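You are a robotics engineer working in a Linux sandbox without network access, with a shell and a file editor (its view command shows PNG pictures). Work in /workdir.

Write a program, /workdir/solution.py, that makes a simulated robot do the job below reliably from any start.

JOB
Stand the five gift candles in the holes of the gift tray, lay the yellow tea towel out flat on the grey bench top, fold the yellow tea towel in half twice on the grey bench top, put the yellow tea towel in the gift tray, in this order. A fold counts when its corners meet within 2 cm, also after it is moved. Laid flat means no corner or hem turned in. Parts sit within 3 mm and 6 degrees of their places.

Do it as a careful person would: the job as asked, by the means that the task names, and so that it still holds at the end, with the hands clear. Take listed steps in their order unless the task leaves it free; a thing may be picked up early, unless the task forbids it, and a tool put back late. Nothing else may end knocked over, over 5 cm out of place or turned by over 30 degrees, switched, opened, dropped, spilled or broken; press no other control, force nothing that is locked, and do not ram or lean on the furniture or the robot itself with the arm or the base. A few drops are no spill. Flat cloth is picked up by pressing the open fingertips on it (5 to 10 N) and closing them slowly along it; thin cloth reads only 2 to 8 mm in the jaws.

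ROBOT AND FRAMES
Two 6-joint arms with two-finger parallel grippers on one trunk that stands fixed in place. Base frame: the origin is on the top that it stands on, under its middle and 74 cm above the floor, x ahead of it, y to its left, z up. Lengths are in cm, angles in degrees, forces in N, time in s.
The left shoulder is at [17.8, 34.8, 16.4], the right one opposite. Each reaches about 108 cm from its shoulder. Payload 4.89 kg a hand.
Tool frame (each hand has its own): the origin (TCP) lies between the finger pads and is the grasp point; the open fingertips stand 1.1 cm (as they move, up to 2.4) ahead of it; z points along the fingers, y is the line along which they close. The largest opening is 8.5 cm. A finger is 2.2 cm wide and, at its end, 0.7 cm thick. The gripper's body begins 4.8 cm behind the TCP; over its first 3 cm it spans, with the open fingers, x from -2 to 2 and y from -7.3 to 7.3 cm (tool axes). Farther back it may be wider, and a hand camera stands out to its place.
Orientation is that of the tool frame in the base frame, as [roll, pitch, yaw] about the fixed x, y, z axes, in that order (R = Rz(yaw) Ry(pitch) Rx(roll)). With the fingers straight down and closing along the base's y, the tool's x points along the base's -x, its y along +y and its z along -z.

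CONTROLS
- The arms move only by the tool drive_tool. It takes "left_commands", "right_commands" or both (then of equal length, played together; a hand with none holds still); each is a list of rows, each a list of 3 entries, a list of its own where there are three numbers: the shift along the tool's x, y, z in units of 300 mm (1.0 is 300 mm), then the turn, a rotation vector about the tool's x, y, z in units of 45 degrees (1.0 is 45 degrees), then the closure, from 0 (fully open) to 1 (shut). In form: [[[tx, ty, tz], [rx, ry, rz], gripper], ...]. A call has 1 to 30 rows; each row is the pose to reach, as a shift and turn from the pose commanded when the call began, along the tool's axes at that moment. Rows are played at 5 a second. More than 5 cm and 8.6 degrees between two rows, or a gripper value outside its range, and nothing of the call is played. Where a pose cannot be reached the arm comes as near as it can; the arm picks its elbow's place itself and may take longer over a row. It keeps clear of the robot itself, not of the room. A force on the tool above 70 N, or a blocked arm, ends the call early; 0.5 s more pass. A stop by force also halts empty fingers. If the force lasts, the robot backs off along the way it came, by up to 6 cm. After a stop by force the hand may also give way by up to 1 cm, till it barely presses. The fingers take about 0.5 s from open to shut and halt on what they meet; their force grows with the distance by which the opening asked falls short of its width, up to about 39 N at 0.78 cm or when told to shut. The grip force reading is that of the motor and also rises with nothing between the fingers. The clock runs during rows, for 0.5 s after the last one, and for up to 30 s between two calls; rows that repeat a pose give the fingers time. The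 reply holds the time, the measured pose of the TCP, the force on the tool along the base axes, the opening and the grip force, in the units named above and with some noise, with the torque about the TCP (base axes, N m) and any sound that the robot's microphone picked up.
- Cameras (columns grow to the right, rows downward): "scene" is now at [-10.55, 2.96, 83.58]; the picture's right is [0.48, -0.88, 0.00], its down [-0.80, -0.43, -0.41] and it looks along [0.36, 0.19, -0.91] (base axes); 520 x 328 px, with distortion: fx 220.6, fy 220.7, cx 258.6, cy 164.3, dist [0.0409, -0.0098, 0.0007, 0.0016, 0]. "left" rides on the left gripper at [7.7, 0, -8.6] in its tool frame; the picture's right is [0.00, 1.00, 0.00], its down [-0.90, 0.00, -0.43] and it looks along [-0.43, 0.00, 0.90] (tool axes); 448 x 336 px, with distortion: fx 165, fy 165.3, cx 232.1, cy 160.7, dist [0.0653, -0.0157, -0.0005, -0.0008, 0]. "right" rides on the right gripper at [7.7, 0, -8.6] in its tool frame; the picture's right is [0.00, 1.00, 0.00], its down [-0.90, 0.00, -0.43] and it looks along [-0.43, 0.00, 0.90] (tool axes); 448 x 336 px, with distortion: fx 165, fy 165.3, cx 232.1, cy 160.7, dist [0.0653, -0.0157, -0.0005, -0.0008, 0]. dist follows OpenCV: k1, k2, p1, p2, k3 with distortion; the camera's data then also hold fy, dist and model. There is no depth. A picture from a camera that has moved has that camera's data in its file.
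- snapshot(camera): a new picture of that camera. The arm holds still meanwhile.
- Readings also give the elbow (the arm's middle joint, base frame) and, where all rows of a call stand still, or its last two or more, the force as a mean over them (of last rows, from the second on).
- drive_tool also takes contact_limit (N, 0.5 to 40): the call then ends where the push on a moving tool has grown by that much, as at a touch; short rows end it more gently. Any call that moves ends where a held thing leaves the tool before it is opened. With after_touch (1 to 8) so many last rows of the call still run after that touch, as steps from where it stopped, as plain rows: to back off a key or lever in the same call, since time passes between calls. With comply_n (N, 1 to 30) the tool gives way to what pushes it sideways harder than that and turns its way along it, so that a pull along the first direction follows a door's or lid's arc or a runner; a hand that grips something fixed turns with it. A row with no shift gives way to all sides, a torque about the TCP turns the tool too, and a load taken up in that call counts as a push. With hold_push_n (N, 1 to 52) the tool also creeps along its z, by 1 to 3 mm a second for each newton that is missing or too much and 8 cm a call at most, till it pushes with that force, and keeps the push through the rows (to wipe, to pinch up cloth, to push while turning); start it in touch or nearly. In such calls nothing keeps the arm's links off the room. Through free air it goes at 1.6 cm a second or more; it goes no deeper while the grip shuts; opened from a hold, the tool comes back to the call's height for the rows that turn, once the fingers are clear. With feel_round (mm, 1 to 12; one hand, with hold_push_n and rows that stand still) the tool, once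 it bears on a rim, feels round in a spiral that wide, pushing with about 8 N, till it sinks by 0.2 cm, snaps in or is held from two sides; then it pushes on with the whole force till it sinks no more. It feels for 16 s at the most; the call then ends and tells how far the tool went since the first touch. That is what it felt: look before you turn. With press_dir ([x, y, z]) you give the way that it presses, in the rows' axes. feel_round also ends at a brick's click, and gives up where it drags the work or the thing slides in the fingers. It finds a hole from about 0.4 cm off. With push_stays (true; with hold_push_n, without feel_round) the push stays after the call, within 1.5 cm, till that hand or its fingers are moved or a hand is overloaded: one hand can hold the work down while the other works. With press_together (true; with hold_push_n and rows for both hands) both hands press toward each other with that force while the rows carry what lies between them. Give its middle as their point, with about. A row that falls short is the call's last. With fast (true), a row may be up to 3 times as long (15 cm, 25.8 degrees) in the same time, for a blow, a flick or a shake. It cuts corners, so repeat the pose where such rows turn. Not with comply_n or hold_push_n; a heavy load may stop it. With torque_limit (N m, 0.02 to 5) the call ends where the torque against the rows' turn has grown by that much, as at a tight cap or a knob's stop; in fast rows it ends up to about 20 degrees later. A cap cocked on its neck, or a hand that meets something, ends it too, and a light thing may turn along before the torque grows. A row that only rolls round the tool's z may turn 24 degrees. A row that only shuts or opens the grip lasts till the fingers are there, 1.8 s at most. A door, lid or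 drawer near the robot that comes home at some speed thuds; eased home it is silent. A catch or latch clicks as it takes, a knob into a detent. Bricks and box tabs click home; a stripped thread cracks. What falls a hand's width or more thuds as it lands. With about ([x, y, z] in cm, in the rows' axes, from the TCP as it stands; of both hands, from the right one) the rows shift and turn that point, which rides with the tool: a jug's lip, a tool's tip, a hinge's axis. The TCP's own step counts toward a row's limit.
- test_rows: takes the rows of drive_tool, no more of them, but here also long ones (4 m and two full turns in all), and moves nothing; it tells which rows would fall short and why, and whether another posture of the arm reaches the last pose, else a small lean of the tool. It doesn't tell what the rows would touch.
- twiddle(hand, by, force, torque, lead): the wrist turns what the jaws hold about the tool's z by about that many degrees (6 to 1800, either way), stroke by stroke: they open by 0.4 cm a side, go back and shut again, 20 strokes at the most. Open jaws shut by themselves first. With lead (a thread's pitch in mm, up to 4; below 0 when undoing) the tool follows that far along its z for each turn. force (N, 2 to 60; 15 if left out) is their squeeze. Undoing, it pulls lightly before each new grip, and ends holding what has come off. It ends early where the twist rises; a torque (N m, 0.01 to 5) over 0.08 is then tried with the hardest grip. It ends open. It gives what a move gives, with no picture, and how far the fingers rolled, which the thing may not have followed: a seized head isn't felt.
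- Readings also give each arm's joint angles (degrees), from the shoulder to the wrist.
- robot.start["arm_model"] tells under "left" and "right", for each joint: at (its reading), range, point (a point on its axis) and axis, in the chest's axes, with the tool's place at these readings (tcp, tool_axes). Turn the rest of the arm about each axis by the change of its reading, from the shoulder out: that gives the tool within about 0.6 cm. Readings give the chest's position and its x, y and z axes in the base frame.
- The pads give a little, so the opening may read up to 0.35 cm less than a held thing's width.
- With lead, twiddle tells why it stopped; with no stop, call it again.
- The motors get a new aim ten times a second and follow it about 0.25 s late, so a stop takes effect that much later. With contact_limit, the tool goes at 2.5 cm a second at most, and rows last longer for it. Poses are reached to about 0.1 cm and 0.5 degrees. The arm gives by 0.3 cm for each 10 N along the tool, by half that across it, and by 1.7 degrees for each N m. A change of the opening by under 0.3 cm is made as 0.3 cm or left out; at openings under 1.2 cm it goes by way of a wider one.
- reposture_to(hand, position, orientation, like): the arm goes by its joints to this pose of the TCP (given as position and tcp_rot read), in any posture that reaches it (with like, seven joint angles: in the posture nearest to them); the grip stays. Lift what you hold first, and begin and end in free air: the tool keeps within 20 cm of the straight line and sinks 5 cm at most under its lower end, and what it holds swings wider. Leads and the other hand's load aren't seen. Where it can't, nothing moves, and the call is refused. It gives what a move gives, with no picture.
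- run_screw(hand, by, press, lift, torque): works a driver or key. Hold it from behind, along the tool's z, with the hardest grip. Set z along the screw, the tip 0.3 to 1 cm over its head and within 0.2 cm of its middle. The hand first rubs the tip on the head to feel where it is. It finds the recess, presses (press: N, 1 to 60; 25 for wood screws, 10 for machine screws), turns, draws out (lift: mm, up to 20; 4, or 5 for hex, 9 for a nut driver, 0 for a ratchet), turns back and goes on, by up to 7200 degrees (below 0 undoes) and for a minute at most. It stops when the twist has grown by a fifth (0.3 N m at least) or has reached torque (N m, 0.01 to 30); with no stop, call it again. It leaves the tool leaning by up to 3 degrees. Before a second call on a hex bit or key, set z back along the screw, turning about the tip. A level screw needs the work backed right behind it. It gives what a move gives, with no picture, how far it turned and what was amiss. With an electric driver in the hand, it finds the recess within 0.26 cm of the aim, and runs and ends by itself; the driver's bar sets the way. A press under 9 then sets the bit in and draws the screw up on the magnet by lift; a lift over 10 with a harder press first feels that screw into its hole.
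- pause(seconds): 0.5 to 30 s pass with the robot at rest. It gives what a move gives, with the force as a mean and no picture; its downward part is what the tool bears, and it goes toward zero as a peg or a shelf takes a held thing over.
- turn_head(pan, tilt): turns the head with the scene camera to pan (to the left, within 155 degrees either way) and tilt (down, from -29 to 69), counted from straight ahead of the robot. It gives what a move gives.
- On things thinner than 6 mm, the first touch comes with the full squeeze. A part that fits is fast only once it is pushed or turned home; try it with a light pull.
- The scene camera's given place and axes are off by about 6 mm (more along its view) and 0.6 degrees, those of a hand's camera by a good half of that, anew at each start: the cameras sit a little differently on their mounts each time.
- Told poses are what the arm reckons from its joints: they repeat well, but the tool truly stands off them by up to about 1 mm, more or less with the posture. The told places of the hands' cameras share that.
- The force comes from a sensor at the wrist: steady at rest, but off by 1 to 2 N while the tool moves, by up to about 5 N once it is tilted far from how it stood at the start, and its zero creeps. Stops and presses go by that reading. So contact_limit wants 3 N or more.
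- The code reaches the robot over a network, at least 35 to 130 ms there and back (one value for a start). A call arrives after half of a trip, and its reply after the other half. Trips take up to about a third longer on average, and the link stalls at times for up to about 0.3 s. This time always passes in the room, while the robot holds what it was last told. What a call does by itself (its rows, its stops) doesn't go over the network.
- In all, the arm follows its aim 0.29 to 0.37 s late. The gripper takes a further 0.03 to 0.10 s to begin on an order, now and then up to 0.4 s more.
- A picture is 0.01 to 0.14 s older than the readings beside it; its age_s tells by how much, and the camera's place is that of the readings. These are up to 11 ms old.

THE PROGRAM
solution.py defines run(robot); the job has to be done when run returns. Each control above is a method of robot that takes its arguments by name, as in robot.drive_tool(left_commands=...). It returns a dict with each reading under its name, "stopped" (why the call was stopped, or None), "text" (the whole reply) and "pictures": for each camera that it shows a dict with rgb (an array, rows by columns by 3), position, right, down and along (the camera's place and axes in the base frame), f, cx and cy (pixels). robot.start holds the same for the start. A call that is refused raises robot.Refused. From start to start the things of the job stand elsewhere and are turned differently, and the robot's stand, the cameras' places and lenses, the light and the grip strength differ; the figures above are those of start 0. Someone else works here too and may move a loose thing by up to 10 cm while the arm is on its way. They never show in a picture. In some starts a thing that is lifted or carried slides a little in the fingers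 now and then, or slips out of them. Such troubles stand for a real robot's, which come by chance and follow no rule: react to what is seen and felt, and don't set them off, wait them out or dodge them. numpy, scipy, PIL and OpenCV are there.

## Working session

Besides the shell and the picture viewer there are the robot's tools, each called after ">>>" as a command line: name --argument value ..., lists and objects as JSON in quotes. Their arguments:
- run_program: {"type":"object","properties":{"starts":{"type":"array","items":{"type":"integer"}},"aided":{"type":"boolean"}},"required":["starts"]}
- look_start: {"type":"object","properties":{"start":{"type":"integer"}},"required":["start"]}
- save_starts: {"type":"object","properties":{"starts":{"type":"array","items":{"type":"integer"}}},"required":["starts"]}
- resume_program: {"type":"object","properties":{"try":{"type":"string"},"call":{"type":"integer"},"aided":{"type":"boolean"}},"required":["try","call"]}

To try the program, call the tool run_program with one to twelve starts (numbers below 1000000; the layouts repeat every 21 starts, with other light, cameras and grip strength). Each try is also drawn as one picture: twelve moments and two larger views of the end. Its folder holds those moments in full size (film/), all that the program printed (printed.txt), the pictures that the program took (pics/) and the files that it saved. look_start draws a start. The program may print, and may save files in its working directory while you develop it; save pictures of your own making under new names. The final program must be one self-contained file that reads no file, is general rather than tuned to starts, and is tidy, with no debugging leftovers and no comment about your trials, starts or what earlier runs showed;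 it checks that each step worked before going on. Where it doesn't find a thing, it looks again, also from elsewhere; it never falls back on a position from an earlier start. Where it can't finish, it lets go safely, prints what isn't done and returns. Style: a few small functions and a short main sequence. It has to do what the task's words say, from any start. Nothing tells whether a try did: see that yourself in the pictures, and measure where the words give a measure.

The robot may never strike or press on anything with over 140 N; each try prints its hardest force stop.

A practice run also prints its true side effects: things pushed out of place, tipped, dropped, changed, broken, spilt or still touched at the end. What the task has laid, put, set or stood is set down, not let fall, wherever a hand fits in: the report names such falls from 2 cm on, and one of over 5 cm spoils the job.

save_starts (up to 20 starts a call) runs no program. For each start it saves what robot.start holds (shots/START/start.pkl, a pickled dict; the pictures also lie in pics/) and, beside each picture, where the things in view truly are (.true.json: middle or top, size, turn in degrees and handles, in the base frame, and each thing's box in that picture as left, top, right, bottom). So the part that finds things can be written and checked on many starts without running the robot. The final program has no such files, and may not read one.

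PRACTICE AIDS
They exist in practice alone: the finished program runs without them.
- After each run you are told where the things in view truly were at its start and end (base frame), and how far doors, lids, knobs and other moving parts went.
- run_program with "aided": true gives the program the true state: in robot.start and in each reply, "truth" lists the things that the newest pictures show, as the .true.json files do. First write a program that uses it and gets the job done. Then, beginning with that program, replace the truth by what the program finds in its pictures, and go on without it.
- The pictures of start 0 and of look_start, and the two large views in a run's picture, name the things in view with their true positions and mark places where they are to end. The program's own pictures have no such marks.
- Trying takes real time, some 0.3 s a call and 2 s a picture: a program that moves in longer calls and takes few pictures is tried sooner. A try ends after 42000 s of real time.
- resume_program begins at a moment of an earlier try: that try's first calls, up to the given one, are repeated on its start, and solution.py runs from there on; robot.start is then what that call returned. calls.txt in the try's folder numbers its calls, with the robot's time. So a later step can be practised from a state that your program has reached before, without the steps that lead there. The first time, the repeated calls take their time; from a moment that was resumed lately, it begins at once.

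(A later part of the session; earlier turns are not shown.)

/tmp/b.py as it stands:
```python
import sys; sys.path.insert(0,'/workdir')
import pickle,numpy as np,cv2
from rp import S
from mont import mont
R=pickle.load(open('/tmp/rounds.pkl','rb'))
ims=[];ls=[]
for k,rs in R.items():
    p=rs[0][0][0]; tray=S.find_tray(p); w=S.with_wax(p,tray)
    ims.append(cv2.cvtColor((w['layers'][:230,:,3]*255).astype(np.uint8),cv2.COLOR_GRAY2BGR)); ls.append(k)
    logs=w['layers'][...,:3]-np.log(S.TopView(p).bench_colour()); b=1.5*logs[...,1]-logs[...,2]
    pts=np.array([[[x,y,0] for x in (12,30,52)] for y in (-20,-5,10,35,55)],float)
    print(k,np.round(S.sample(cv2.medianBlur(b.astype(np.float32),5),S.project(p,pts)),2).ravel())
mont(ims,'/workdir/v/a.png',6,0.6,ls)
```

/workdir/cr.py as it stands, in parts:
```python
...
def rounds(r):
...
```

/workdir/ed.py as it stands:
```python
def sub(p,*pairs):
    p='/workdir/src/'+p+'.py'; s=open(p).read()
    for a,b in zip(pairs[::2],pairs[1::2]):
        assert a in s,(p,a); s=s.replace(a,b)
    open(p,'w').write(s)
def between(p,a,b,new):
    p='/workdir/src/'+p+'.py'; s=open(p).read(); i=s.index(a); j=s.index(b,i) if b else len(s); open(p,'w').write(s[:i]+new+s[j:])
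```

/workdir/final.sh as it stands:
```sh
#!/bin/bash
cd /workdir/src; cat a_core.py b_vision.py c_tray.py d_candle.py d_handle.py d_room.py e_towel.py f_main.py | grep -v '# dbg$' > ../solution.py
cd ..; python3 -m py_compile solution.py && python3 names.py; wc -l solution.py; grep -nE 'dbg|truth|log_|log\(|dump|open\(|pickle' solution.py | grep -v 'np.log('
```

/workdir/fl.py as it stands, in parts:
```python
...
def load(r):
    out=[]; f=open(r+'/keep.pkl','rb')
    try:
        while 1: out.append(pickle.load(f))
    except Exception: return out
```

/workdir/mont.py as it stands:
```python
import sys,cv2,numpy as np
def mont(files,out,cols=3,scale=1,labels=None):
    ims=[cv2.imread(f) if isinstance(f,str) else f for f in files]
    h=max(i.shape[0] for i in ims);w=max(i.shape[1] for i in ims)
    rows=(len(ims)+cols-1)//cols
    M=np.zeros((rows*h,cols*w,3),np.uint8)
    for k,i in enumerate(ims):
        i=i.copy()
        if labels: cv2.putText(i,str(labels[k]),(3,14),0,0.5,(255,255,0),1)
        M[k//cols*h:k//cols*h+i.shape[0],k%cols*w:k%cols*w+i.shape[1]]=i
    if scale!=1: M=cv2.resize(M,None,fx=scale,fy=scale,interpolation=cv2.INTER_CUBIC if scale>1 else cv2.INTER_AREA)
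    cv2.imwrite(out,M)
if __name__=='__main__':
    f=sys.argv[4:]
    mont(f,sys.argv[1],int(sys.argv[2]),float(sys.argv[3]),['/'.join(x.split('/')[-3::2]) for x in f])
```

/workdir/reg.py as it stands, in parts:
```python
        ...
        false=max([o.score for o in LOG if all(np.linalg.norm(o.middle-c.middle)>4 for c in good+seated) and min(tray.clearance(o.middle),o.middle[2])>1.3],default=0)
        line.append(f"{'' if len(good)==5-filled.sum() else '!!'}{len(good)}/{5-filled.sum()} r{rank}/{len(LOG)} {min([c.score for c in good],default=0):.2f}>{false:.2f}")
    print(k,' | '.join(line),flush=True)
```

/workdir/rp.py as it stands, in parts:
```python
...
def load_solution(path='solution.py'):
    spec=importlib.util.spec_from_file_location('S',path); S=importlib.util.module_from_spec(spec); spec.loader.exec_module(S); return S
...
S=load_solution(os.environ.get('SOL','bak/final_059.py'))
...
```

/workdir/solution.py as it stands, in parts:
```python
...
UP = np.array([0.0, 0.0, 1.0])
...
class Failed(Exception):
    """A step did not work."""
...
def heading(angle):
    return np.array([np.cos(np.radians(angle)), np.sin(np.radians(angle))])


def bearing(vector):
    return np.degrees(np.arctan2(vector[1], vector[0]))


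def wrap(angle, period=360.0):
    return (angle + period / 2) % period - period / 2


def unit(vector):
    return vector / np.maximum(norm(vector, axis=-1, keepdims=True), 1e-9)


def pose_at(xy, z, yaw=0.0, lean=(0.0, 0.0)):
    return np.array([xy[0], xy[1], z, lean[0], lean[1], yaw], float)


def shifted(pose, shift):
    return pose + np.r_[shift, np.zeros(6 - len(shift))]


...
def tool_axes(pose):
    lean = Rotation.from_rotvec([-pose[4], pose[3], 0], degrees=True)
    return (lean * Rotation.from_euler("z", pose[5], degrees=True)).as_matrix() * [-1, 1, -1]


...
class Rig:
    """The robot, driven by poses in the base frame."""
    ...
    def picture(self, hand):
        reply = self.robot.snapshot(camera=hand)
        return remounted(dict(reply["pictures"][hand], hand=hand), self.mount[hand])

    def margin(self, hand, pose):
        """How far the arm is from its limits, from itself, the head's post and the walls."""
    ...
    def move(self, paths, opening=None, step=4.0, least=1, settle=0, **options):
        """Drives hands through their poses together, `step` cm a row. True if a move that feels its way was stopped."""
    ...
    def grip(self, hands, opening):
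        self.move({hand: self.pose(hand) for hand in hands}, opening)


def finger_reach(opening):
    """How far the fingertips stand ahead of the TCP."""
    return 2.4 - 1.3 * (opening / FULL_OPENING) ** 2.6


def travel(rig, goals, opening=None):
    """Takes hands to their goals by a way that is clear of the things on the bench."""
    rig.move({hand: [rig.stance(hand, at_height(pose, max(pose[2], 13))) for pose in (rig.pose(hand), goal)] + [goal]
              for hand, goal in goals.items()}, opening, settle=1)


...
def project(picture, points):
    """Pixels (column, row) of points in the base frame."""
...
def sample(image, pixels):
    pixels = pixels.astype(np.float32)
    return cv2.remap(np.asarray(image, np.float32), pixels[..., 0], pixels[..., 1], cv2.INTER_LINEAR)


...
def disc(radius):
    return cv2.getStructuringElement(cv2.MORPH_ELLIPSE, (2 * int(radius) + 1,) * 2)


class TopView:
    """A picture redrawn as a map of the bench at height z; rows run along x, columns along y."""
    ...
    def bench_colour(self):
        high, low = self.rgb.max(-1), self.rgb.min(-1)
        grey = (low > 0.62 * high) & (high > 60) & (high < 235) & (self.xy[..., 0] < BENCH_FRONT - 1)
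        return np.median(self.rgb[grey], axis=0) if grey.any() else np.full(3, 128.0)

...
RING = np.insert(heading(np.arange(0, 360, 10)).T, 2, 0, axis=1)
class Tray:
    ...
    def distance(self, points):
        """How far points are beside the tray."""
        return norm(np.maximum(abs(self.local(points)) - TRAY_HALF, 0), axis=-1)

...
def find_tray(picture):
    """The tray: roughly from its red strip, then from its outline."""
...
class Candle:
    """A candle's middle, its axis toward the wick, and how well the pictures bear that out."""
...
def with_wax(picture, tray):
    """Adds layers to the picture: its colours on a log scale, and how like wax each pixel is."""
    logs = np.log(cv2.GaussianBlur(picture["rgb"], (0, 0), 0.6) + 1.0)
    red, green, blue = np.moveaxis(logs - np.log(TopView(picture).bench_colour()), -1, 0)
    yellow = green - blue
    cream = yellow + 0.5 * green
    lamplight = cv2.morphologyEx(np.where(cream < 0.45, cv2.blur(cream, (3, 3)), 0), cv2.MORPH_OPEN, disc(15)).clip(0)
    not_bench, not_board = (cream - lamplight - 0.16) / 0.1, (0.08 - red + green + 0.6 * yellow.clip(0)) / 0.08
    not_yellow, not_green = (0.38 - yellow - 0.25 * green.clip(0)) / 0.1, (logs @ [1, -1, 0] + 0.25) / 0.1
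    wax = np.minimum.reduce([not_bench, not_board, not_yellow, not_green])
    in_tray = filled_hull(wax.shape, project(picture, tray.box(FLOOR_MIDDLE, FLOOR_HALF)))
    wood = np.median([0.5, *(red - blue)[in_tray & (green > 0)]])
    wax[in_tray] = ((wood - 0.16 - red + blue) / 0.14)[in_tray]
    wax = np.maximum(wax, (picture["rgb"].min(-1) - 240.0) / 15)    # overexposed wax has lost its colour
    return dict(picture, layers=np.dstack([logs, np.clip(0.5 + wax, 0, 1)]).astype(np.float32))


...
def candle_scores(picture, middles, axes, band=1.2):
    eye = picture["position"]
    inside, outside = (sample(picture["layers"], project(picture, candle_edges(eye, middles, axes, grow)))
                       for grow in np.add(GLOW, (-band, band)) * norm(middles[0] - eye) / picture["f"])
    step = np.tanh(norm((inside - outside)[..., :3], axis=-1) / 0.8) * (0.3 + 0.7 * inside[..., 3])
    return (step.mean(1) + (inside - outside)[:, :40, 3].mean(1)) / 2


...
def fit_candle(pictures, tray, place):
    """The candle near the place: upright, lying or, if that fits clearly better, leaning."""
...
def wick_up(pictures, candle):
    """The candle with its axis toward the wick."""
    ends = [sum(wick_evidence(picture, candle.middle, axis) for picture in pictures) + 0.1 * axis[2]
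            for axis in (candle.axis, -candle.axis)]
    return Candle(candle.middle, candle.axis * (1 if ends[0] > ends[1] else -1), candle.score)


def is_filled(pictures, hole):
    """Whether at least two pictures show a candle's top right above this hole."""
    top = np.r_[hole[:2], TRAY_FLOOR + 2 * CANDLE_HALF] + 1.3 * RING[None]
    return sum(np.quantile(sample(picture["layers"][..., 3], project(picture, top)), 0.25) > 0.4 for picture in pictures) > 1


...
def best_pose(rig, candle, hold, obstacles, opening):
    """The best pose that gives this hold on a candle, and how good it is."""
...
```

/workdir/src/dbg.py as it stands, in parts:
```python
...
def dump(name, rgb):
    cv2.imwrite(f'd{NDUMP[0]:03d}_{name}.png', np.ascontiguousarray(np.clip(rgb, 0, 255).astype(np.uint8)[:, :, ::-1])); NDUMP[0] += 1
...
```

View /workdir/v/a.png

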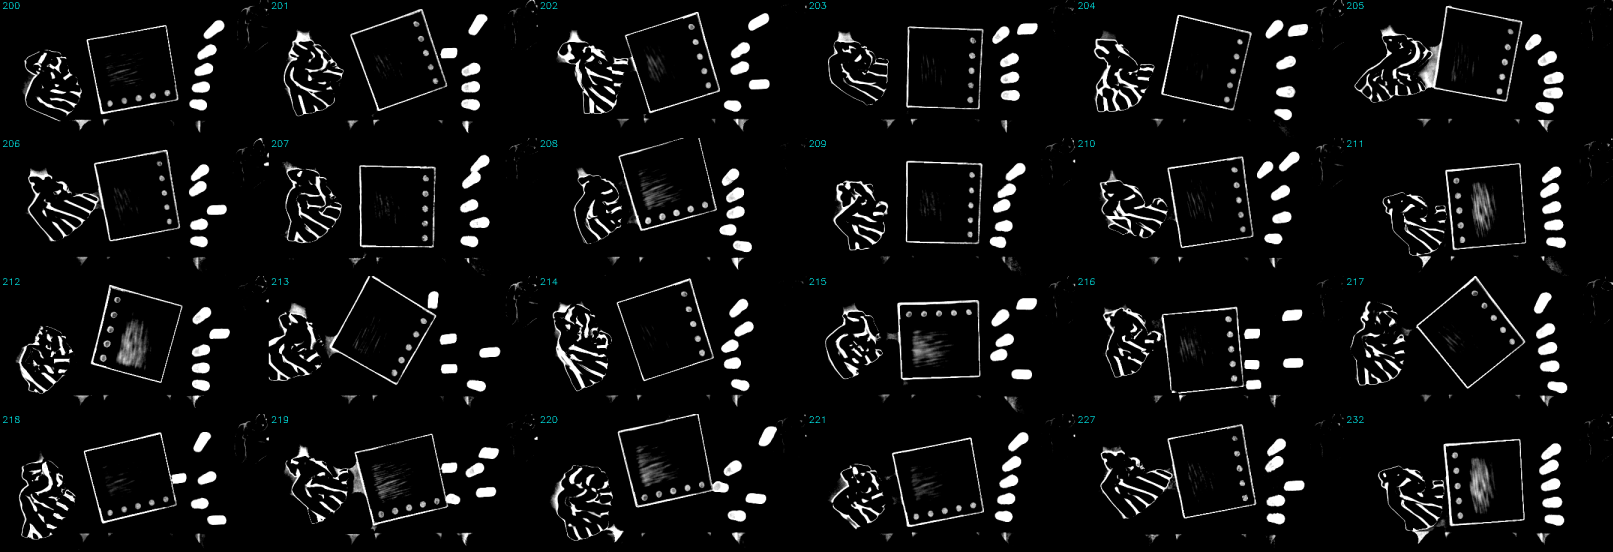

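```bash
cd /workdir; cat > /tmp/f.py <<'E'
import sys; sys.path.insert(0,'/workdir')
import pickle,numpy as np,cv2
from rp import S,load_solution
O=load_solution('bak/final_065.py')
R=pickle.load(open('/tmp/rounds.pkl','rb'))
rows=[]
for k,rs in R.items():
    for n,(sv,rest) in enumerate(rs):
        tray=O.find_tray(sv[0]); wo=[O.with_wax(p,tray) for p in sv]; wn=[S.with_wax(p,tray) for p in sv]
        bs=[np.log(O.TopView(p).bench_colour()) for p in sv]
        for h in tray.holes:
            top=np.r_[h[:2],5.7]+1.3*O.RING[None]
            Lo=[O.sample(p['layers'],O.project(p,top))[0] for p in wo]; Ln=[O.sample(p['layers'],O.project(p,top))[0] for p in wn]
            rows.append(dict(k=k,n=n,f=O.is_filled(wo,h),fn=S.is_filled(wn,h),old=np.array(Lo),new=np.array(Ln)[...,3],b=np.array(bs)))
pickle.dump(rows,open('/tmp/holes.pkl','wb'))
E
SOL=solution.py python3 /tmp/f.py; cat > /tmp/g.py <<'E'
import pickle,numpy as np
rows=pickle.load(open('/tmp/holes.pkl','rb'))
f=np.array([r['f'] for r in rows]); print(f.sum(),(~f).sum())
def rep(name,fn,q=0.25):
    v=np.array([np.sort(np.quantile(fn(r),q,axis=1))[1] for r in rows])
    print(name,'filled low',np.sort(v[f])[:8].round(2),'empty high',np.sort(v[~f])[-8:].round(2))
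rel=lambda r:r['old'][...,:3]-r['b'][:,None]
rep('old',lambda r:r['old'][...,3]); rep('new',lambda r:r['new'])
rep('green',lambda r:rel(r)[...,1]); rep('blue',lambda r:rel(r)[...,2]); rep('rawblue',lambda r:np.exp(r['old'][...,2]))
rep('cream',lambda r:1.5*rel(r)[...,1]-rel(r)[...,2])
for r in rows:
    if r['f']!=r['fn']: print(r['k'],r['n'],np.quantile(r['old'][...,3],.25,axis=1).round(2),np.quantile(r['new'],.25,axis=1).round(2),np.exp(np.median(r['old'][...,:3],axis=1)).round().tolist(),np.exp(r['b']).round().tolist())
E
python3 /tmp/g.py
```

```text
511 409
old filled low [0.79 0.86 0.9  0.9  0.93 0.93 0.95 0.95] empty high [0. 0. 0. 0. 0. 0. 0. 0.]
new filled low [0.   0.24 0.26 0.26 0.4  0.48 0.48 0.49] empty high [0. 0. 0. 0. 0. 0. 0. 0.]
green filled low [0.56 0.56 0.57 0.57 0.57 0.57 0.59 0.59] empty high [-0.33 -0.32 -0.3  -0.29 -0.29 -0.28 -0.27 -0.27]
blue filled low [0.59 0.62 0.63 0.64 0.64 0.65 0.65 0.65] empty high [-0.43 -0.42 -0.42 -0.42 -0.4  -0.4  -0.38 -0.38]
rawblue filled low [165.44 166.96 167.36 167.65 169.68 172.49 174.3  174.59] empty high [69.07 69.11 69.42 69.7  71.22 72.34 72.5  74.66]
cream filled low [0.11 0.11 0.12 0.12 0.13 0.13 0.13 0.13] empty high [-0.07 -0.07 -0.07 -0.07 -0.07 -0.07 -0.06 -0.06]
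200 6 [1. 0. 1.] [1. 0. 0.] [[256.0, 256.0, 252.0], [48.0, 45.0, 42.0], [239.0, 235.0, 230.0]] [[147.0, 138.0, 120.0], [129.0, 122.0, 107.0], [117.0, 110.0, 96.0]]
215 5 [1. 0. 1.] [1.   0.   0.24] [[256.0, 256.0, 252.0], [35.0, 33.0, 31.0], [254.0, 249.0, 244.0]] [[131.0, 123.0, 106.0], [105.0, 99.0, 87.0], [113.0, 106.0, 92.0]]
221 5 [1. 0. 1.] [1.   0.   0.26] [[253.0, 253.0, 249.0], [43.0, 42.0, 41.0], [225.0, 226.0, 225.0]] [[126.0, 121.0, 108.0], [114.0, 111.0, 101.0], [107.0, 102.0, 92.0]]
232 6 [1. 0. 1.] [1.   0.   0.26] [[252.0, 244.0, 222.0], [36.0, 33.0, 32.0], [230.0, 224.0, 215.0]] [[126.0, 115.0, 99.0], [94.0, 87.0, 77.0], [100.0, 92.0, 80.0]]
```

```bash
cd /workdir; PYTHONPATH=/workdir python3 - <<'E'
from ed import *
sub('d_candle','''    red, green, blue = np.moveaxis(logs - np.log(TopView(picture).bench_colour()), -1, 0)
''','''    balanced = logs - np.log(TopView(picture).bench_colour())
    red, green, blue = np.moveaxis(balanced, -1, 0)
''','np.dstack([logs,','np.dstack([balanced,',
'''    lamplight = cv2.morphologyEx(np.where(cream < 0.45, cv2.blur(cream, (3, 3)), 0), cv2.MORPH_OPEN, disc(15)).clip(0)
''','''    grey = (cream < 0.45) & (red - green < 0.15)
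    lamplight = cv2.morphologyEx(grey * cv2.blur(cream, (3, 3)), cv2.MORPH_OPEN, disc(15)).clip(0)
''',
'''    """Whether at least two pictures show a candle's top right above this hole."""''','''    """Whether at least two pictures show a candle's pale top right above this hole."""''',
'''sample(picture["layers"][..., 3], project(picture, top)), 0.25) > 0.4''','''sample(picture["layers"][..., 2], project(picture, top)), 0.25) > 0.2''',
"its colours on a log scale, and","its colours against the bench's on a log scale, and")
E
./final.sh; sed -i 's/^        false=max(\[o.score for o in LOG if \(.*\)\],default=0)/        fo=max([o for o in LOG if \1],key=lambda o:o.score); false=fo.score/; s/>{false:.2f}")/>{false:.2f}"+(str(fo.middle.round().tolist())+("T" if tray.distance(fo.middle)==0 else "") if false>0.52 else ""))/' reg.py
export OMP_NUM_THREADS=1; (SOL=solution.py python3 reg.py 0 > /tmp/r0.txt &  SOL=solution.py python3 reg.py 1 > /tmp/r1.txt; wait); sort /tmp/r0.txt /tmp/r1.txt | grep -E '!!|\['; cat /tmp/r?.txt | grep -c 'F | F'
```

```text
undefined set()
unused set()
1329 solution.py
218 5/5 r4/30 0.77>0.30 | 4/4 r4/27 0.78>0.44 | 3/3 r4/25 0.78>0.40 | 2/2 r1/21 0.83>0.41 | 2/2 r1/22 0.57>0.32 | !!0/1 r-1/21 0.00>0.54[33.0, 16.0, 3.0]T | F | F
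220 5/5 r4/30 0.83>0.49 | 4/4 r4/30 0.88>0.38 | 3/3 r4/30 0.86>0.52 | 3/3 r4/30 0.70>0.52 | 2/2 r3/22 0.72>0.49 | 1/1 r2/25 0.89>0.49 | 1/1 r2/25 0.88>0.54[11.0, 12.0, 3.0] | 1/1 r2/28 0.88>0.50 | 1/1 r2/22 0.88>0.52
227 5/5 r4/29 0.75>0.56[30.0, 3.0, 3.0] | 4/4 r4/30 0.75>0.55[30.0, 3.0, 3.0] | 3/3 r4/23 0.77>0.46 | 2/2 r3/25 0.85>0.52[39.0, 5.0, 3.0] | 1/1 r3/22 0.88>0.42 | F | F
232 5/5 r4/30 0.75>0.60[43.0, 5.0, 3.0] | 4/4 r4/28 0.78>0.60[43.0, 5.0, 3.0] | 3/3 r4/28 0.77>0.43 | 2/2 r3/25 0.74>0.43 | 1/1 r0/22 0.83>0.38 | F | F
21
```

```bash
cd /workdir; PYTHONPATH=/workdir python3 - <<'E'
from ed import *
sub('d_candle','''cv2.morphologyEx(grey * cv2.blur(cream, (3, 3)), cv2.MORPH_OPEN, disc(15)).clip(0)''','''cv2.dilate(cv2.erode(grey * cv2.blur(cream, (3, 3)), disc(17)), np.ones((61, 61))).clip(0)''')
E
./final.sh
cat > reg2.py <<'E'
"""reg2.py part: close-up fits, old against new"""
import sys,pickle,numpy as np
from rp import S,load_solution
O=load_solution('bak/final_065.py')
R=pickle.load(open('/tmp/rounds.pkl','rb'))
for k in list(R)[int(sys.argv[1])::2]:
    line=[]
    for sv,rest in R[k]:
        if len(rest)<5: continue
        tray=S.find_tray(sv[0]); res=[]
        g=np.r_[np.mean([p['position'][:2] for p in rest[1:4]],0)-(7.4,0),3]
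        for M in (O,S):
            ws=[M.with_wax(p,tray) for p in rest[1:4]]
            c=M.fit_candle(ws,tray,g); c=M.wick_up(ws,M.fit_candle(ws,tray,c.middle))
            res.append((c,M.candle_scores(M.with_wax(rest[4],tray),c.middle[None],c.axis[None],4)[0]))
        (a,sa),(b,sb)=res
        print(k,rest[1]['call'],*np.round([a.score,b.score,np.linalg.norm(a.middle-b.middle),np.degrees(np.arccos(np.clip(a.axis@b.axis,-1,1))),sa,sb],2),*b.middle.round(1),flush=True)
E
export OMP_NUM_THREADS=1; (SOL=solution.py python3 reg.py 0 > /tmp/r0.txt &  SOL=solution.py python3 reg.py 1 > /tmp/r1.txt; wait); sort /tmp/r0.txt /tmp/r1.txt | grep -E '!!|\['; cat /tmp/r?.txt | grep -c 'F | F'; cat /tmp/r?.txt | grep -oE ' r[0-9]+/' | sort | uniq -c
```

```text
undefined set()
unused set()
1329 solution.py
212 5/5 r4/24 0.76>0.59[11.0, 14.0, 2.0] | 5/5 r4/26 0.75>0.48 | 4/4 r4/23 0.74>0.36 | 3/3 r6/21 0.74>0.35 | 3/3 r4/21 0.76>0.36 | 3/3 r3/20 0.81>0.35 | 3/3 r3/21 0.75>0.32 | 3/3 r3/21 0.71>0.43 | 3/3 r4/20 0.73>0.35
213 5/5 r4/18 0.78>0.38 | 4/4 r4/15 0.75>0.35 | 3/3 r4/13 0.77>0.28 | 3/3 r4/15 0.78>0.36 | 2/2 r4/15 0.73>0.52[15.0, -0.0, 3.0] | 1/1 r3/12 0.74>0.28 | 1/1 r2/11 0.75>0.26 | F | F
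220 5/5 r4/30 0.81>0.50 | 4/4 r4/28 0.80>0.50 | 3/3 r4/25 0.84>0.54[11.0, 11.0, 3.0] | 3/3 r4/24 0.71>0.49 | 2/2 r3/24 0.71>0.52 | 1/1 r2/22 0.89>0.51 | 1/1 r2/21 0.85>0.49 | 1/1 r2/20 0.88>0.35 | 1/1 r2/18 0.86>0.47
232 5/5 r4/30 0.77>0.61[43.0, 5.0, 3.0] | 4/4 r3/30 0.74>0.40 | 3/3 r3/24 0.74>0.34 | 2/2 r2/19 0.78>0.31 | 1/1 r0/21 0.84>0.32 | F | F
21
      6  r0/
      8  r1/
     19  r2/
     25  r3/
     82  r4/
      1  r5/
      1  r6/
```

```bash
cd /workdir; export OMP_NUM_THREADS=1; (SOL=solution.py python3 reg2.py 0 > /tmp/q0.txt &  SOL=solution.py python3 reg2.py 1 > /tmp/q1.txt; wait); python3 - <<'E'
import numpy as np
a=np.vstack([np.loadtxt(f'/tmp/q{i}.txt') for i in (0,1)]); np.set_printoptions(suppress=True,linewidth=150)
print(len(a)); print(np.quantile(a[:,2:8],[0,.05,.5,.95,1],axis=0))
print(a[(a[:,4]>0.15)|(a[:,5]>6)|(a[:,3]<0.6)|(a[:,7]<0.35)])
E
```

```text
127
[[0.61  0.57  0.    0.    0.03  0.03 ]
 [0.65  0.643 0.    0.    0.4   0.403]
 [0.72  0.71  0.06  0.    0.69  0.69 ]
 [0.827 0.827 0.247 0.549 0.9   0.9  ]
 [0.87  0.87  0.43  2.42  0.98  0.97 ]]
[[202.    30.     0.76   0.68   0.05   0.     0.28   0.32  50.    41.3    3.6 ]
 [204.    74.     0.69   0.64   0.25   0.     0.82   0.82  44.2   47.8    3.5 ]
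 [206.    30.     0.76   0.75   0.19   0.     0.41   0.42  48.7   44.4    3.4 ]
 [206.   104.     0.65   0.68   0.18   0.     0.94   0.88  21.5   44.3    3.8 ]
 [208.    39.     0.72   0.57   0.16   0.     0.4    0.4   44.2   40.1    3.7 ]
 [208.   114.     0.68   0.68   0.29   0.     0.7    0.71  30.8   42.6    3.4 ]
 [208.   140.     0.65   0.58   0.13   0.     0.84   0.86  24.1   40.6    3.5 ]
 [210.    80.     0.66   0.7    0.16   0.     0.8    0.79  30.    45.7    3.4 ]
 [212.    56.     0.77   0.74   0.14   0.     0.24   0.27  50.8   45.     3.3 ]
 [214.    39.     0.67   0.71   0.32   0.     0.66   0.64  36.3   41.     3.3 ]
 [214.    64.     0.76   0.67   0.2    0.     0.82   0.83  29.9   46.3    3.6 ]
 [214.    88.     0.71   0.57   0.04   0.     0.65   0.66  42.9   42.2    3.6 ]
 [214.   138.     0.74   0.65   0.23   0.     0.96   0.95  22.    44.1    3.3 ]
 [220.    63.     0.73   0.72   0.05   0.     0.31   0.31  48.5   43.8    3.5 ]
 [227.   105.     0.68   0.72   0.25   0.     0.75   0.77  21.5   44.3    3.5 ]
 [203.    64.     0.7    0.73   0.22   0.     0.4    0.41  45.4   45.4    3.4 ]
 [205.    48.     0.7    0.73   0.17   0.     0.54   0.52  39.    47.4    3.3 ]
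 [205.    72.     0.71   0.73   0.19   0.     0.37   0.37  50.3   44.     3.4 ]
 [209.    39.     0.72   0.71   0.22   0.     0.44   0.48  49.3   41.1    3.4 ]
 [209.    88.     0.71   0.73   0.29   0.     0.59   0.59  43.1   43.5    3.4 ]
 [211.    55.     0.61   0.67   0.43   0.     0.65   0.64  43.    47.5    3.4 ]
 [213.    88.     0.79   0.74   0.04   0.57   0.03   0.03  32.2   36.5    1.9 ]
 [221.    39.     0.74   0.69   0.24   0.     0.45   0.44  48.8   43.1    3.8 ]
 [221.    90.     0.7    0.71   0.23   0.     0.73   0.73  35.4   45.1    3.6 ]
 [232.    54.     0.67   0.71   0.16   0.     0.48   0.49  43.    47.5    3.5 ]
 [232.    78.     0.68   0.73   0.26   0.     0.49   0.51  49.8   48.4    3.4 ]]
```

```bash
cd /workdir; PYTHONPATH=/workdir python3 - <<'E'
from ed import *
sub('d_candle','''    grey = (cream < 0.45) & (red - green < 0.15)
''','''    grey = (cream < 0.45) & (red - green < 0.1) & (green < 0.52)
''','''np.ones((61, 61))).clip(0)''','''np.ones((61, 61))).clip(0.06)''','(cream - lamplight - 0.16)','(cream - lamplight - 0.1)')
E
./final.sh; sed -i 's/np.linalg.norm(a.middle-b.middle)/np.linalg.norm((a.middle-b.middle)[:2])/' reg2.py
cat > /tmp/q.py <<'E'
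import numpy as np
a=np.vstack([np.loadtxt(f'/tmp/q{i}.txt') for i in (0,1)]); np.set_printoptions(suppress=True,linewidth=150)
print(len(a)); print(np.quantile(a[:,2:8],[0,.05,.5,.95,1],axis=0))
print(a[(a[:,4]>0.15)|(a[:,5]>6)|(a[:,3]<0.6)|(abs(a[:,2]-a[:,3])>0.07)])
E
export OMP_NUM_THREADS=1; (SOL=solution.py python3 reg2.py 0 > /tmp/q0.txt &  SOL=solution.py python3 reg2.py 1 > /tmp/q1.txt; wait); python3 /tmp/q.py; SOL=solution.py python3 /tmp/b.py >/dev/null
```

```text
undefined set()
unused set()
1329 solution.py
127
[[0.61  0.62  0.    0.    0.03  0.03 ]
 [0.65  0.67  0.    0.    0.4   0.393]
 [0.72  0.72  0.03  0.    0.69  0.69 ]
 [0.827 0.83  0.077 0.502 0.9   0.9  ]
 [0.87  0.87  0.11  2.59  0.98  0.98 ]]
[[204.    74.     0.69   0.76   0.06   0.     0.82   0.81  44.1   47.9    3.4 ]
 [211.    55.     0.61   0.69   0.06   0.     0.65   0.63  43.    47.5    3.4 ]]
```

View /workdir/v/a.png

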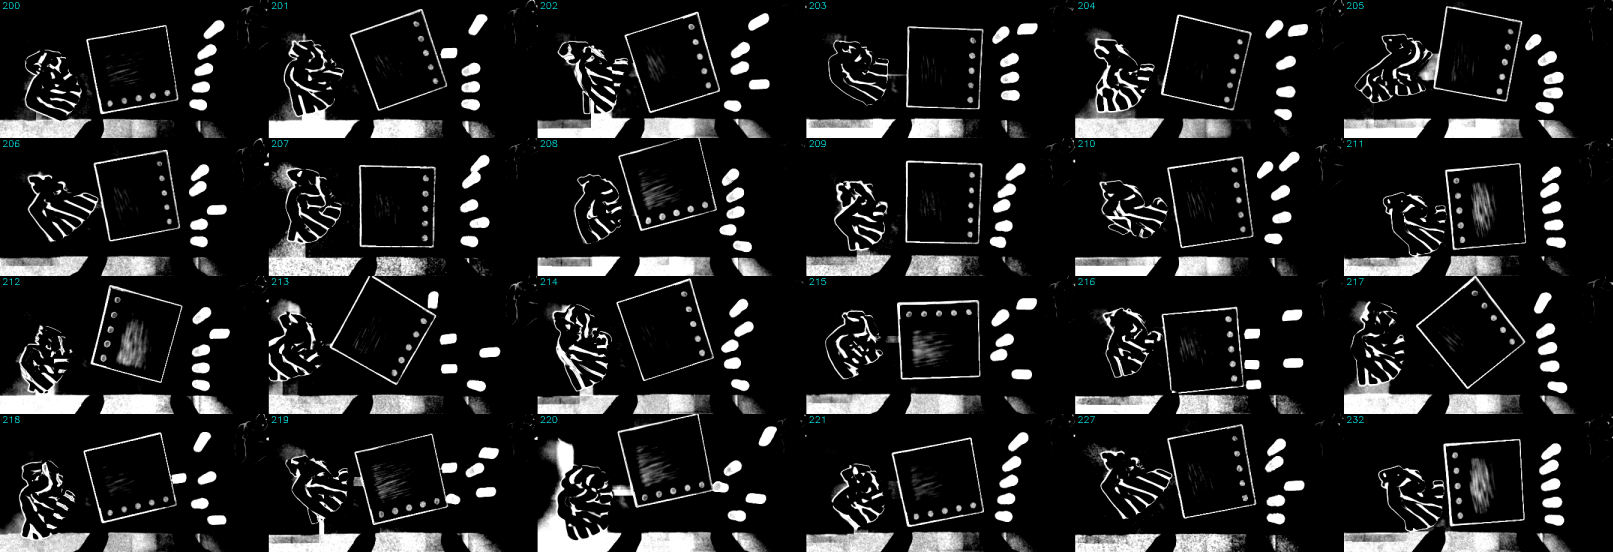

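```bash
cd /workdir; export OMP_NUM_THREADS=1; (SOL=solution.py python3 reg.py 0 > /tmp/r0.txt &  SOL=solution.py python3 reg.py 1 > /tmp/r1.txt; wait); sort /tmp/r0.txt /tmp/r1.txt | grep -E '!!|\['; cat /tmp/r?.txt | grep -c 'F | F'; cat /tmp/r?.txt | grep -oE ' r[0-9]+/' | sort | uniq -c; cat mkx.py src/y5.py src/y3.py src/y4.py; sed -n 1,74p src/dbg.py
```

```text
208 5/5 r4/26 0.74>0.44 | 4/4 r4/24 0.76>0.52[12.0, 2.0, 2.0] | 3/3 r4/27 0.73>0.48 | 2/2 r2/22 0.76>0.51 | 1/1 r1/24 0.89>0.48 | F | F
212 5/5 r4/29 0.72>0.58[12.0, 16.0, 3.0] | 5/5 r4/29 0.75>0.46 | 4/4 r4/26 0.79>0.46 | 3/3 r2/27 0.78>0.37 | 3/3 r2/26 0.79>0.41 | 3/3 r2/26 0.79>0.46 | 3/3 r2/25 0.76>0.33 | 3/3 r2/23 0.75>0.37 | 3/3 r2/26 0.71>0.37
220 5/5 r4/30 0.85>0.45 | 4/4 r4/30 0.84>0.55[13.0, -0.0, 3.0] | 3/3 r4/29 0.88>0.50 | 3/3 r4/30 0.71>0.56[12.0, 4.0, 2.0] | 2/2 r3/26 0.69>0.46 | 1/1 r2/24 0.89>0.46 | 1/1 r2/24 0.86>0.64[13.0, 3.0, 3.0] | 1/1 r2/22 0.86>0.54[13.0, 3.0, 3.0] | 1/1 r2/25 0.88>0.54[11.0, 11.0, 3.0]
227 5/5 r4/30 0.76>0.46 | 4/4 r4/30 0.78>0.48 | 3/3 r4/25 0.80>0.48 | 2/2 r3/26 0.86>0.52[39.0, 5.0, 3.0] | 1/1 r3/22 0.88>0.45 | F | F
232 5/5 r4/28 0.73>0.61[43.0, 5.0, 3.0] | 4/4 r4/30 0.75>0.51 | 3/3 r4/24 0.72>0.48 | 2/2 r3/22 0.74>0.44 | 1/1 r0/22 0.87>0.37 | F | F
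21
      7  r0/
      9  r1/
     26  r2/
     15  r3/
     85  r4/
"""Builds a resume experiment: mkx.py module run ; the module defines trial(rig, tray)."""
import sys,os
r=f'runs/{sys.argv[2]}'
if os.path.exists(r+'/log.txt'): mt=[l for l in open(r+'/log.txt') if l.startswith('mount')][0][6:].strip()
else:
    import rp; rp.pictures(r); mt=str({h:m.round(3).tolist() for h,m in rp.MOUNT.items()})
open('src/x7.py','w').write(f'''def run(robot):
    rig = make_rig(robot)
    rig.mount = {{h: np.array(m) for h, m in {mt}.items()}}; log('mount', {mt})
    try:
        trial(rig, find_tray(look_at(rig, "right", (32, LANE), 54)))
    except Failed as e:
        log('FAILED', e); log(rig.state['text']); rig.picture('right'); log_towel(rig, 'end')
''')
os.system(f'./mk.sh a_core dbg b_vision c_tray d_candle d_handle d_room e_towel f_main {sys.argv[1]} x7')
def trial(rig, tray):
    stand_candles(rig)
def trial(rig, tray):
    log('tray', tray.middle, tray.yaw)
    put_in_tray(rig, tray); check_packed(rig, 1.1)
def probe(rig, poses):
    cmds = {}
    for hand in HANDS:
        a = rig.pose(hand); pts = np.linspace(a, poses[hand], 13)[1:]
        cmds[hand + '_commands'] = rows_from(a, pts, [0] * 12)
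    return rig.robot.test_rows(**cmds)['text']
def trial(rig, tray):
    take_far_edge(rig, tray)
    length = TOWEL_WIDTH / 2 - HELD
    carry_edge(rig, fingertips(rig).mean(0)[:2], [(0, 6, 40), (-8, length + 8, 30)], step=2)
    carry_edge(rig, (42, 3), [(0, length + 8, 30)], -45)
    carry_edge(rig, (37, 15), [(0, length + 8, 30)], -90)
    span = span_of(rig); first = True
    for x in (34, 37):
      for pl, pr in itertools.product((10, 30, 45, 60), (10, 30, 45, 60)):
        out = []
        for y, z in ((36, 23.6), (33, 23.6), (30, 23.6), (36, 17), (33, 17), (26, 12), (20, 6.5), (17, 2.4)):
            try:
                poses = {hand: hem_pose(rig, hand, (x + SIDE[hand] * span / 2, y), z, p, -90) for hand, p in zip(HANDS, (pl, pr))}
                t = probe(rig, poses)
                if first: log(t); first = False
                out.append('M' if 'other arm' in t else 'x' if 'short' in t and 'row 12' in t else '.')
            except Failed: out.append('F')
        log('probe', x, pl, pr, ' '.join(out))
import pickle, time
T0 = time.time()
def log(*a):
    with np.printoptions(precision=2, suppress=True, linewidth=200):
        print(*a, file=open('log.txt', 'a'))
def check_path(rig, paths, points):
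    for k, hand in enumerate(paths):
        m = [rig.margin(hand, p) for p in points[1::2, k]]
        if min(m) < 0: log('   !! margin', hand, round(min(m), 1), points[1::2, k][int(np.argmin(m))])
def log_move(rig, paths):
    s = rig.state
    for h in paths:
        log(f"   . {rig.robot.n} t={s['time']} {h}", rig.pose(h), 'F', s[h + '_wrist_force'], 'w', s[h + '_width'], s[h + '_grip_force'])
    for line in s['text'].split('\n'):
        if not line.startswith(('time', 'left_', 'right_', 'chest', 'head', 'left joints', 'right joints', 'stops so', 'hardest', 'the hardest')) and 'hardest' not in line:
            log('   !' if 'as much as was asked' in line else '   !!', line[:50] if 'as much as was asked' in line else line)
def truth(rig, name):
    return [t for t in (getattr(rig, 'truth', None) or []) if t['name'] == name and 'centre' in t]
def log_towel(rig, tag):
    t = truth(rig, 'yellow tea towel')
    log('#', tag, 'call', rig.robot.n, 't', rig.state['time'], 'real', round(time.time() - T0), *([t[0]['own_corners'], t[0]['lies_open'], t[0]['top_z']] if t else []))
NDUMP = [0]
def dump(name, rgb):
    cv2.imwrite(f'd{NDUMP[0]:03d}_{name}.png', np.ascontiguousarray(np.clip(rgb, 0, 255).astype(np.uint8)[:, :, ::-1])); NDUMP[0] += 1
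def show_towel(rig, towel, tag, *marks):
    log_towel(rig, tag)
    v = towel.view; im = v.rgb.copy()
    cv2.polylines(im, [np.round(v.cells(towel.outline)).astype(np.int32)], True, (0, 0, 255), 1)
    for p in marks:
        cv2.drawMarker(im, tuple(np.round(v.cells(np.array(p))).astype(int).tolist()), (255, 0, 0), 0, 7)
    for t in truth(rig, 'yellow tea towel'):
        for c in t['own_corners']:
            cv2.circle(im, tuple(np.round(v.cells(np.array(c))).astype(int).tolist()), 3, (0, 255, 0), 1)
    log('  area', round(towel.area), *marks)
    dump(tag, im[360:40:-1, 440:90:-1])
class Counted:
    def __init__(self, robot): self.r, self.n, self.start, self.Refused = robot, 0, robot.start, robot.Refused
    def __getattr__(self, name):
        def call(**k):
            self.n += 1
            return getattr(self.r, name)(**k)
        return call
def make_rig(robot):
    robot = Counted(robot)
    if 'arm_model' not in robot.start:
        robot.start = dict(robot.start, arm_model={'left': {'point': [[6, 42, 0]]}, 'right': {'point': [[6, -42, 0]]}})
    rig = Rig(robot); rig.truth = robot.start.get('truth')
    for h in HANDS:
        if rig.width(h) < 1.2: rig.opening[h] = 0
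    return rig
def log_candle(rig, tag, *cs):
    T = truth(rig, 'gift candle'); out = []
    for c in cs:
        if T:
            t = min(T, key=lambda t: norm(t['centre'] - c.middle)); out += [(c.middle - t['centre']) @ tool_axes(rig.pose('left')), f"{c.tilt:.0f}:{t['tilt']} s{c.score:.2f}"]
        else: out += [c.middle, f"{c.tilt:.0f} s{c.score:.2f}"]
    if out: log(' ', tag, rig.robot.n, *out)
def keep(rig, pictures, **k):
    ps = [{a: b for a, b in p.items() if a != 'layers'} for p in (pictures if isinstance(pictures, list) else [pictures])]
    pickle.dump(dict(pictures=ps, truth=rig.truth, pose=rig.pose('left'), n=rig.robot.n, **k), open('keep.pkl', 'ab'))
FITS, WICK, GOAL, HEM = [], [], [], []
OFFSETS = []
def test_offset():
    o = OFFSETS.pop(0) if OFFSETS else (0, 0)
    if any(o): log('  OFFSET', o)
    return o
def log_fold(rig):
    for t in truth(rig, 'yellow tea towel'):
        c = np.array(t['own_corners']); d = np.sort([norm(a - b) for a, b in itertools.combinations(c, 2)])
        log('STAGE fold', rig.robot.n, d[d < 12].round(1), t['top_z'], t['centre'])
def log_depth(rig):
    for t in truth(rig, 'yellow tea towel'):
        c = np.array(t['own_corners'])
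        log('depth', *[((c - tip) @ tool_axes(rig.pose(h))[:, 2])[norm(c - tip, axis=1) < 6].round(1) * -1 for h, tip in zip(HANDS, fingertips(rig))])
```

```bash
cd /workdir; PYTHONPATH=/workdir python3 - <<'E'
from ed import *
between('d_handle','def roll_clear','def move_a_candle','''def rolling_pose(rig, candle, way):
    """The pose that sets the shut fingertips on a candle's top, as far back against `way` as the arm has room for."""
    for back, lean, yaw in itertools.product((1, 0.5, 0, -0.5), (0, 25, -25, 40, -40, 50, -50), (0, 180)):
        pose = pose_at(candle.middle[:2] - back * way, candle.middle[2] + 3, wrap(bearing(way), 180) - yaw,
                       lean * heading(bearing(way) + 90))
        pose = shifted(pose, -finger_reach(0) * tool_axes(pose)[:2, 2])
        if min(rig.margin("left", shifted(pose, rise * UP)) for rise in (0, 4, 8)) > 0.1:
            return pose
    raise Failed("the candle is out of reach")


def roll_clear(rig, tray, candle):
    """Rolls a candle that the fingers can't get round away from the arm's base or from the tray's wall."""
    way = (candle.middle - rig.base["left"])[:2]
    if norm(way) > 15:
        way = (tray.middle - candle.middle[:2]) * (-1 if tray.distance(candle.middle) else 1)
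    way = unit(way - (way @ candle.axis[:2]) * candle.axis[:2])
    rig.grip(["left"], 0)
    pose = rolling_pose(rig, candle, way)
    log("  roll", way, pose)  # dbg
    travel(rig, {"left": shifted(pose, 4 * UP)})
    rig.move({"left": pose}, step=0.15, contact_limit=3)
    rig.move({"left": shifted(rig.pose("left"), np.r_[4 * way, -0.1])}, step=0.2, settle=3)
    rig.move({"left": shifted(rig.pose("left"), 4 * UP)}, step=0.5)


''')
E
./final.sh; cat > /tmp/cov.py <<'E'
import sys; sys.path.insert(0,'/workdir')
import pickle,numpy as np
from rp import S
class R: start=pickle.load(open('/workdir/shots/7/start.pkl','rb'))
rig=S.Rig(R); print(rig.base)
tray=S.Tray((34,12),129)
for b in (-40,-15,20,60):
  for r in (9.5,10.2,11,12,13,14,15):
    line=''
    for th in range(0,360,30):
        xy=rig.base['left'][:2]+r*S.heading(b); c=S.Candle(np.r_[xy,1.9],np.r_[S.heading(b+th),0],0.8)
        rig.opening['left']=8.5; rig.state=dict(rig.state,left_width=8.5)
        ok=any(S.best_pose(rig,c,h,[tray],6.2)[1] is not None for h in S.HOLDS)
        if ok: line+=' G'; continue
        rig.opening['left']=0; rig.state['left_width']=0
        w=xy-rig.base['left'][:2]; w=S.unit(w-(w@c.axis[:2])*c.axis[:2])
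        try: p=S.rolling_pose(rig,c,w); line+=' r'
        except S.Failed: line+=' .'
    print(b,r,line,flush=True)
E
SOL=solution.py python3 /tmp/cov.py
```

```text
undefined set()
unused set()
1344 solution.py
{'left': array([ 6.  , 42.  , 16.41]), 'right': array([  6.  , -42.  ,  16.41])}
-40 9.5  G . . . . . G . . . . .
-40 10.2  G . . . . G G . . . . G
-40 11  G G . . . G G G . . . G
-40 12  G G . . . G G G . . . G
-40 13  G G G . G G G G G . G G
-40 14  G G G . G G G G G . G G
-40 15  G G G . G G G G G . G G
-15 9.5  G . . . . r G . . . . r
-15 10.2  G . . . . G G . . . . G
-15 11  G G . . . G G G . . . G
-15 12  G G . . . G G G . . . G
-15 13  G G G . G G G G G . G G
-15 14  G G G . G G G G G . G G
-15 15  G G G . G G G G G . G G
20 9.5  G . . . . r G . . . . r
20 10.2  G . . . r G G . . . r G
20 11  G G . . r G G G . . r G
20 12  G G . . r G G G . . r G
20 13  G G G . G G G G G . G G
20 14  G G G . G G G G G . G G
20 15  G G G . G G G G G . G G
60 9.5  G . . . . r G . . . . r
60 10.2  G . . . r G G . . . r G
60 11  G G . . r G G G . . r G
60 12  G G . . r G G G . . r G
60 13  G G G . G G G G G . G G
60 14  G G G . G G G G G . G G
60 15  G G G . G G G G G . G G
```

```bash
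cd /workdir; cat > /tmp/cov2.py <<'E'
import sys; sys.path.insert(0,'/workdir')
import pickle,numpy as np
from rp import S
class R: start=pickle.load(open('/workdir/shots/7/start.pkl','rb'))
rig=S.Rig(R); rig.opening['left']=0; rig.state=dict(rig.state,left_width=0)
b=-16
for r in (9.5,10.2,11,13):
  print('r',r,'   lean bearing -90..90')
  for lean in (20,30,40,50):
    line=''
    for lb in range(-90,91,15):
        xy=rig.base['left'][:2]+r*S.heading(b); best=[]
        for yaw in (0,90,-90):
            p=S.pose_at(xy,5,b+yaw,lean*S.heading(b+lb)); p=S.shifted(p,-2.4*S.tool_axes(p)[:2,2])
            best.append(min(rig.margin('left',S.shifted(p,z*S.UP)) for z in (0,4,8)))
        line+=f' {max(best):5.1f}{"xyY"[np.argmax(best)]}'
    print(lean,line)
rig.opening['left']=8.5
tray=S.Tray((40,12),0)
for r in (13,14,15,16,17,18,19):
  line=''
  for th in (75,90,105,255,270,285):
    xy=rig.base['left'][:2]+r*S.heading(b); c=S.Candle(np.r_[xy,1.9],np.r_[S.heading(b+th),0],0.8)
    line+=' G' if any(S.best_pose(rig,c,h,[tray],6.2)[1] is not None for h in S.HOLDS) else ' .'
  print(r,line)
E
SOL=solution.py python3 /tmp/cov2.py
```

```text
r 9.5    lean bearing -90..90
20  -21.8x -20.2Y -17.4x -15.2x -13.3x -11.3x  -9.0x  -6.7Y  -7.3Y  -8.1Y  -9.1y -20.2x -21.8Y
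30  -21.5y -18.1y -14.4x -10.5y  -7.8x  -6.3x  -4.8x  -4.4y  -5.0Y  -5.8Y  -6.9Y  -8.8Y  -9.9x
40  -16.8Y -13.4y  -9.7x  -5.7y  -2.1x  -1.4x  -1.5x  -2.4x  -3.1y  -4.0Y  -5.4Y  -7.0Y -10.2y
50  -10.3y  -7.3x  -3.7Y  -0.7x   0.1x   0.2x  -0.0x  -0.8y  -1.9Y  -3.3y  -4.9y  -6.5y  -8.8y
r 10.2    lean bearing -90..90
20  -21.3x -18.7x -16.6x -14.5Y -12.6x -10.7x  -8.7x  -6.5Y  -6.6Y  -7.4Y  -8.5Y  -9.9Y -21.3Y
30  -20.8x -17.3x -13.5x  -9.6x  -6.8x  -5.3x  -3.9x  -3.8y  -4.4Y  -5.3Y  -6.4Y  -7.9Y -10.4x
40  -16.3Y -12.6Y  -8.8y  -4.7x  -1.4x  -0.7x  -0.7x  -1.7x  -2.5y  -3.4Y  -5.0Y  -6.6Y  -9.5Y
50  -10.0y  -6.7x  -2.9x  -0.1x   0.8x   0.9x   0.6x  -0.2Y  -1.3y  -2.8y  -4.5y  -6.3Y  -8.3y
r 11    lean bearing -90..90
20  -20.7x -18.0x -15.6x -13.6x -11.7x -10.0x  -8.2x  -6.3Y  -5.8Y  -6.7Y  -7.8Y  -9.3Y -20.7x
30  -20.0x -16.3x -12.5x  -8.6y  -5.5x  -4.1x  -2.9Y  -2.9x  -3.7y  -4.6Y  -5.8Y  -7.3Y  -9.8y
40  -15.6x -11.7Y  -7.7Y  -3.6x  -0.6x   0.1x   0.2x  -0.8x  -1.8y  -2.8y  -4.5Y  -6.3Y  -8.7Y
50   -9.5y  -5.9x  -2.0x   0.7x   1.6x   1.7x   1.4x   0.5y  -0.7y  -2.2y  -4.0y  -5.9y  -7.6Y
r 13    lean bearing -90..90
20  -18.2x -15.5Y -13.0x -10.9x  -9.1x  -7.6y  -6.3y  -5.1Y  -3.9Y  -4.8Y  -6.0Y  -7.5Y  -9.4Y
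30  -17.8y -13.7x  -9.8Y  -5.9y  -2.4x  -1.1x  -0.2x  -0.7x  -1.8y  -2.9Y  -4.3Y  -6.0Y  -8.1Y
40  -13.6Y  -9.3Y  -5.1Y  -1.0x   1.5x   2.2x   2.3x   1.3x   0.0y  -1.1y  -2.9Y  -5.2Y  -7.1Y
50   -8.1Y  -4.0x   0.3x   2.7x   3.6x   3.7x   3.3x   2.4y   1.1y  -0.5y  -2.6y  -4.9y  -7.0Y
13  . . . . . .
14  G . . G . G
15  G . G G . G
16  G . G G . G
17  G G G G . G
18  G G G G G G
19  G G G G G G
```

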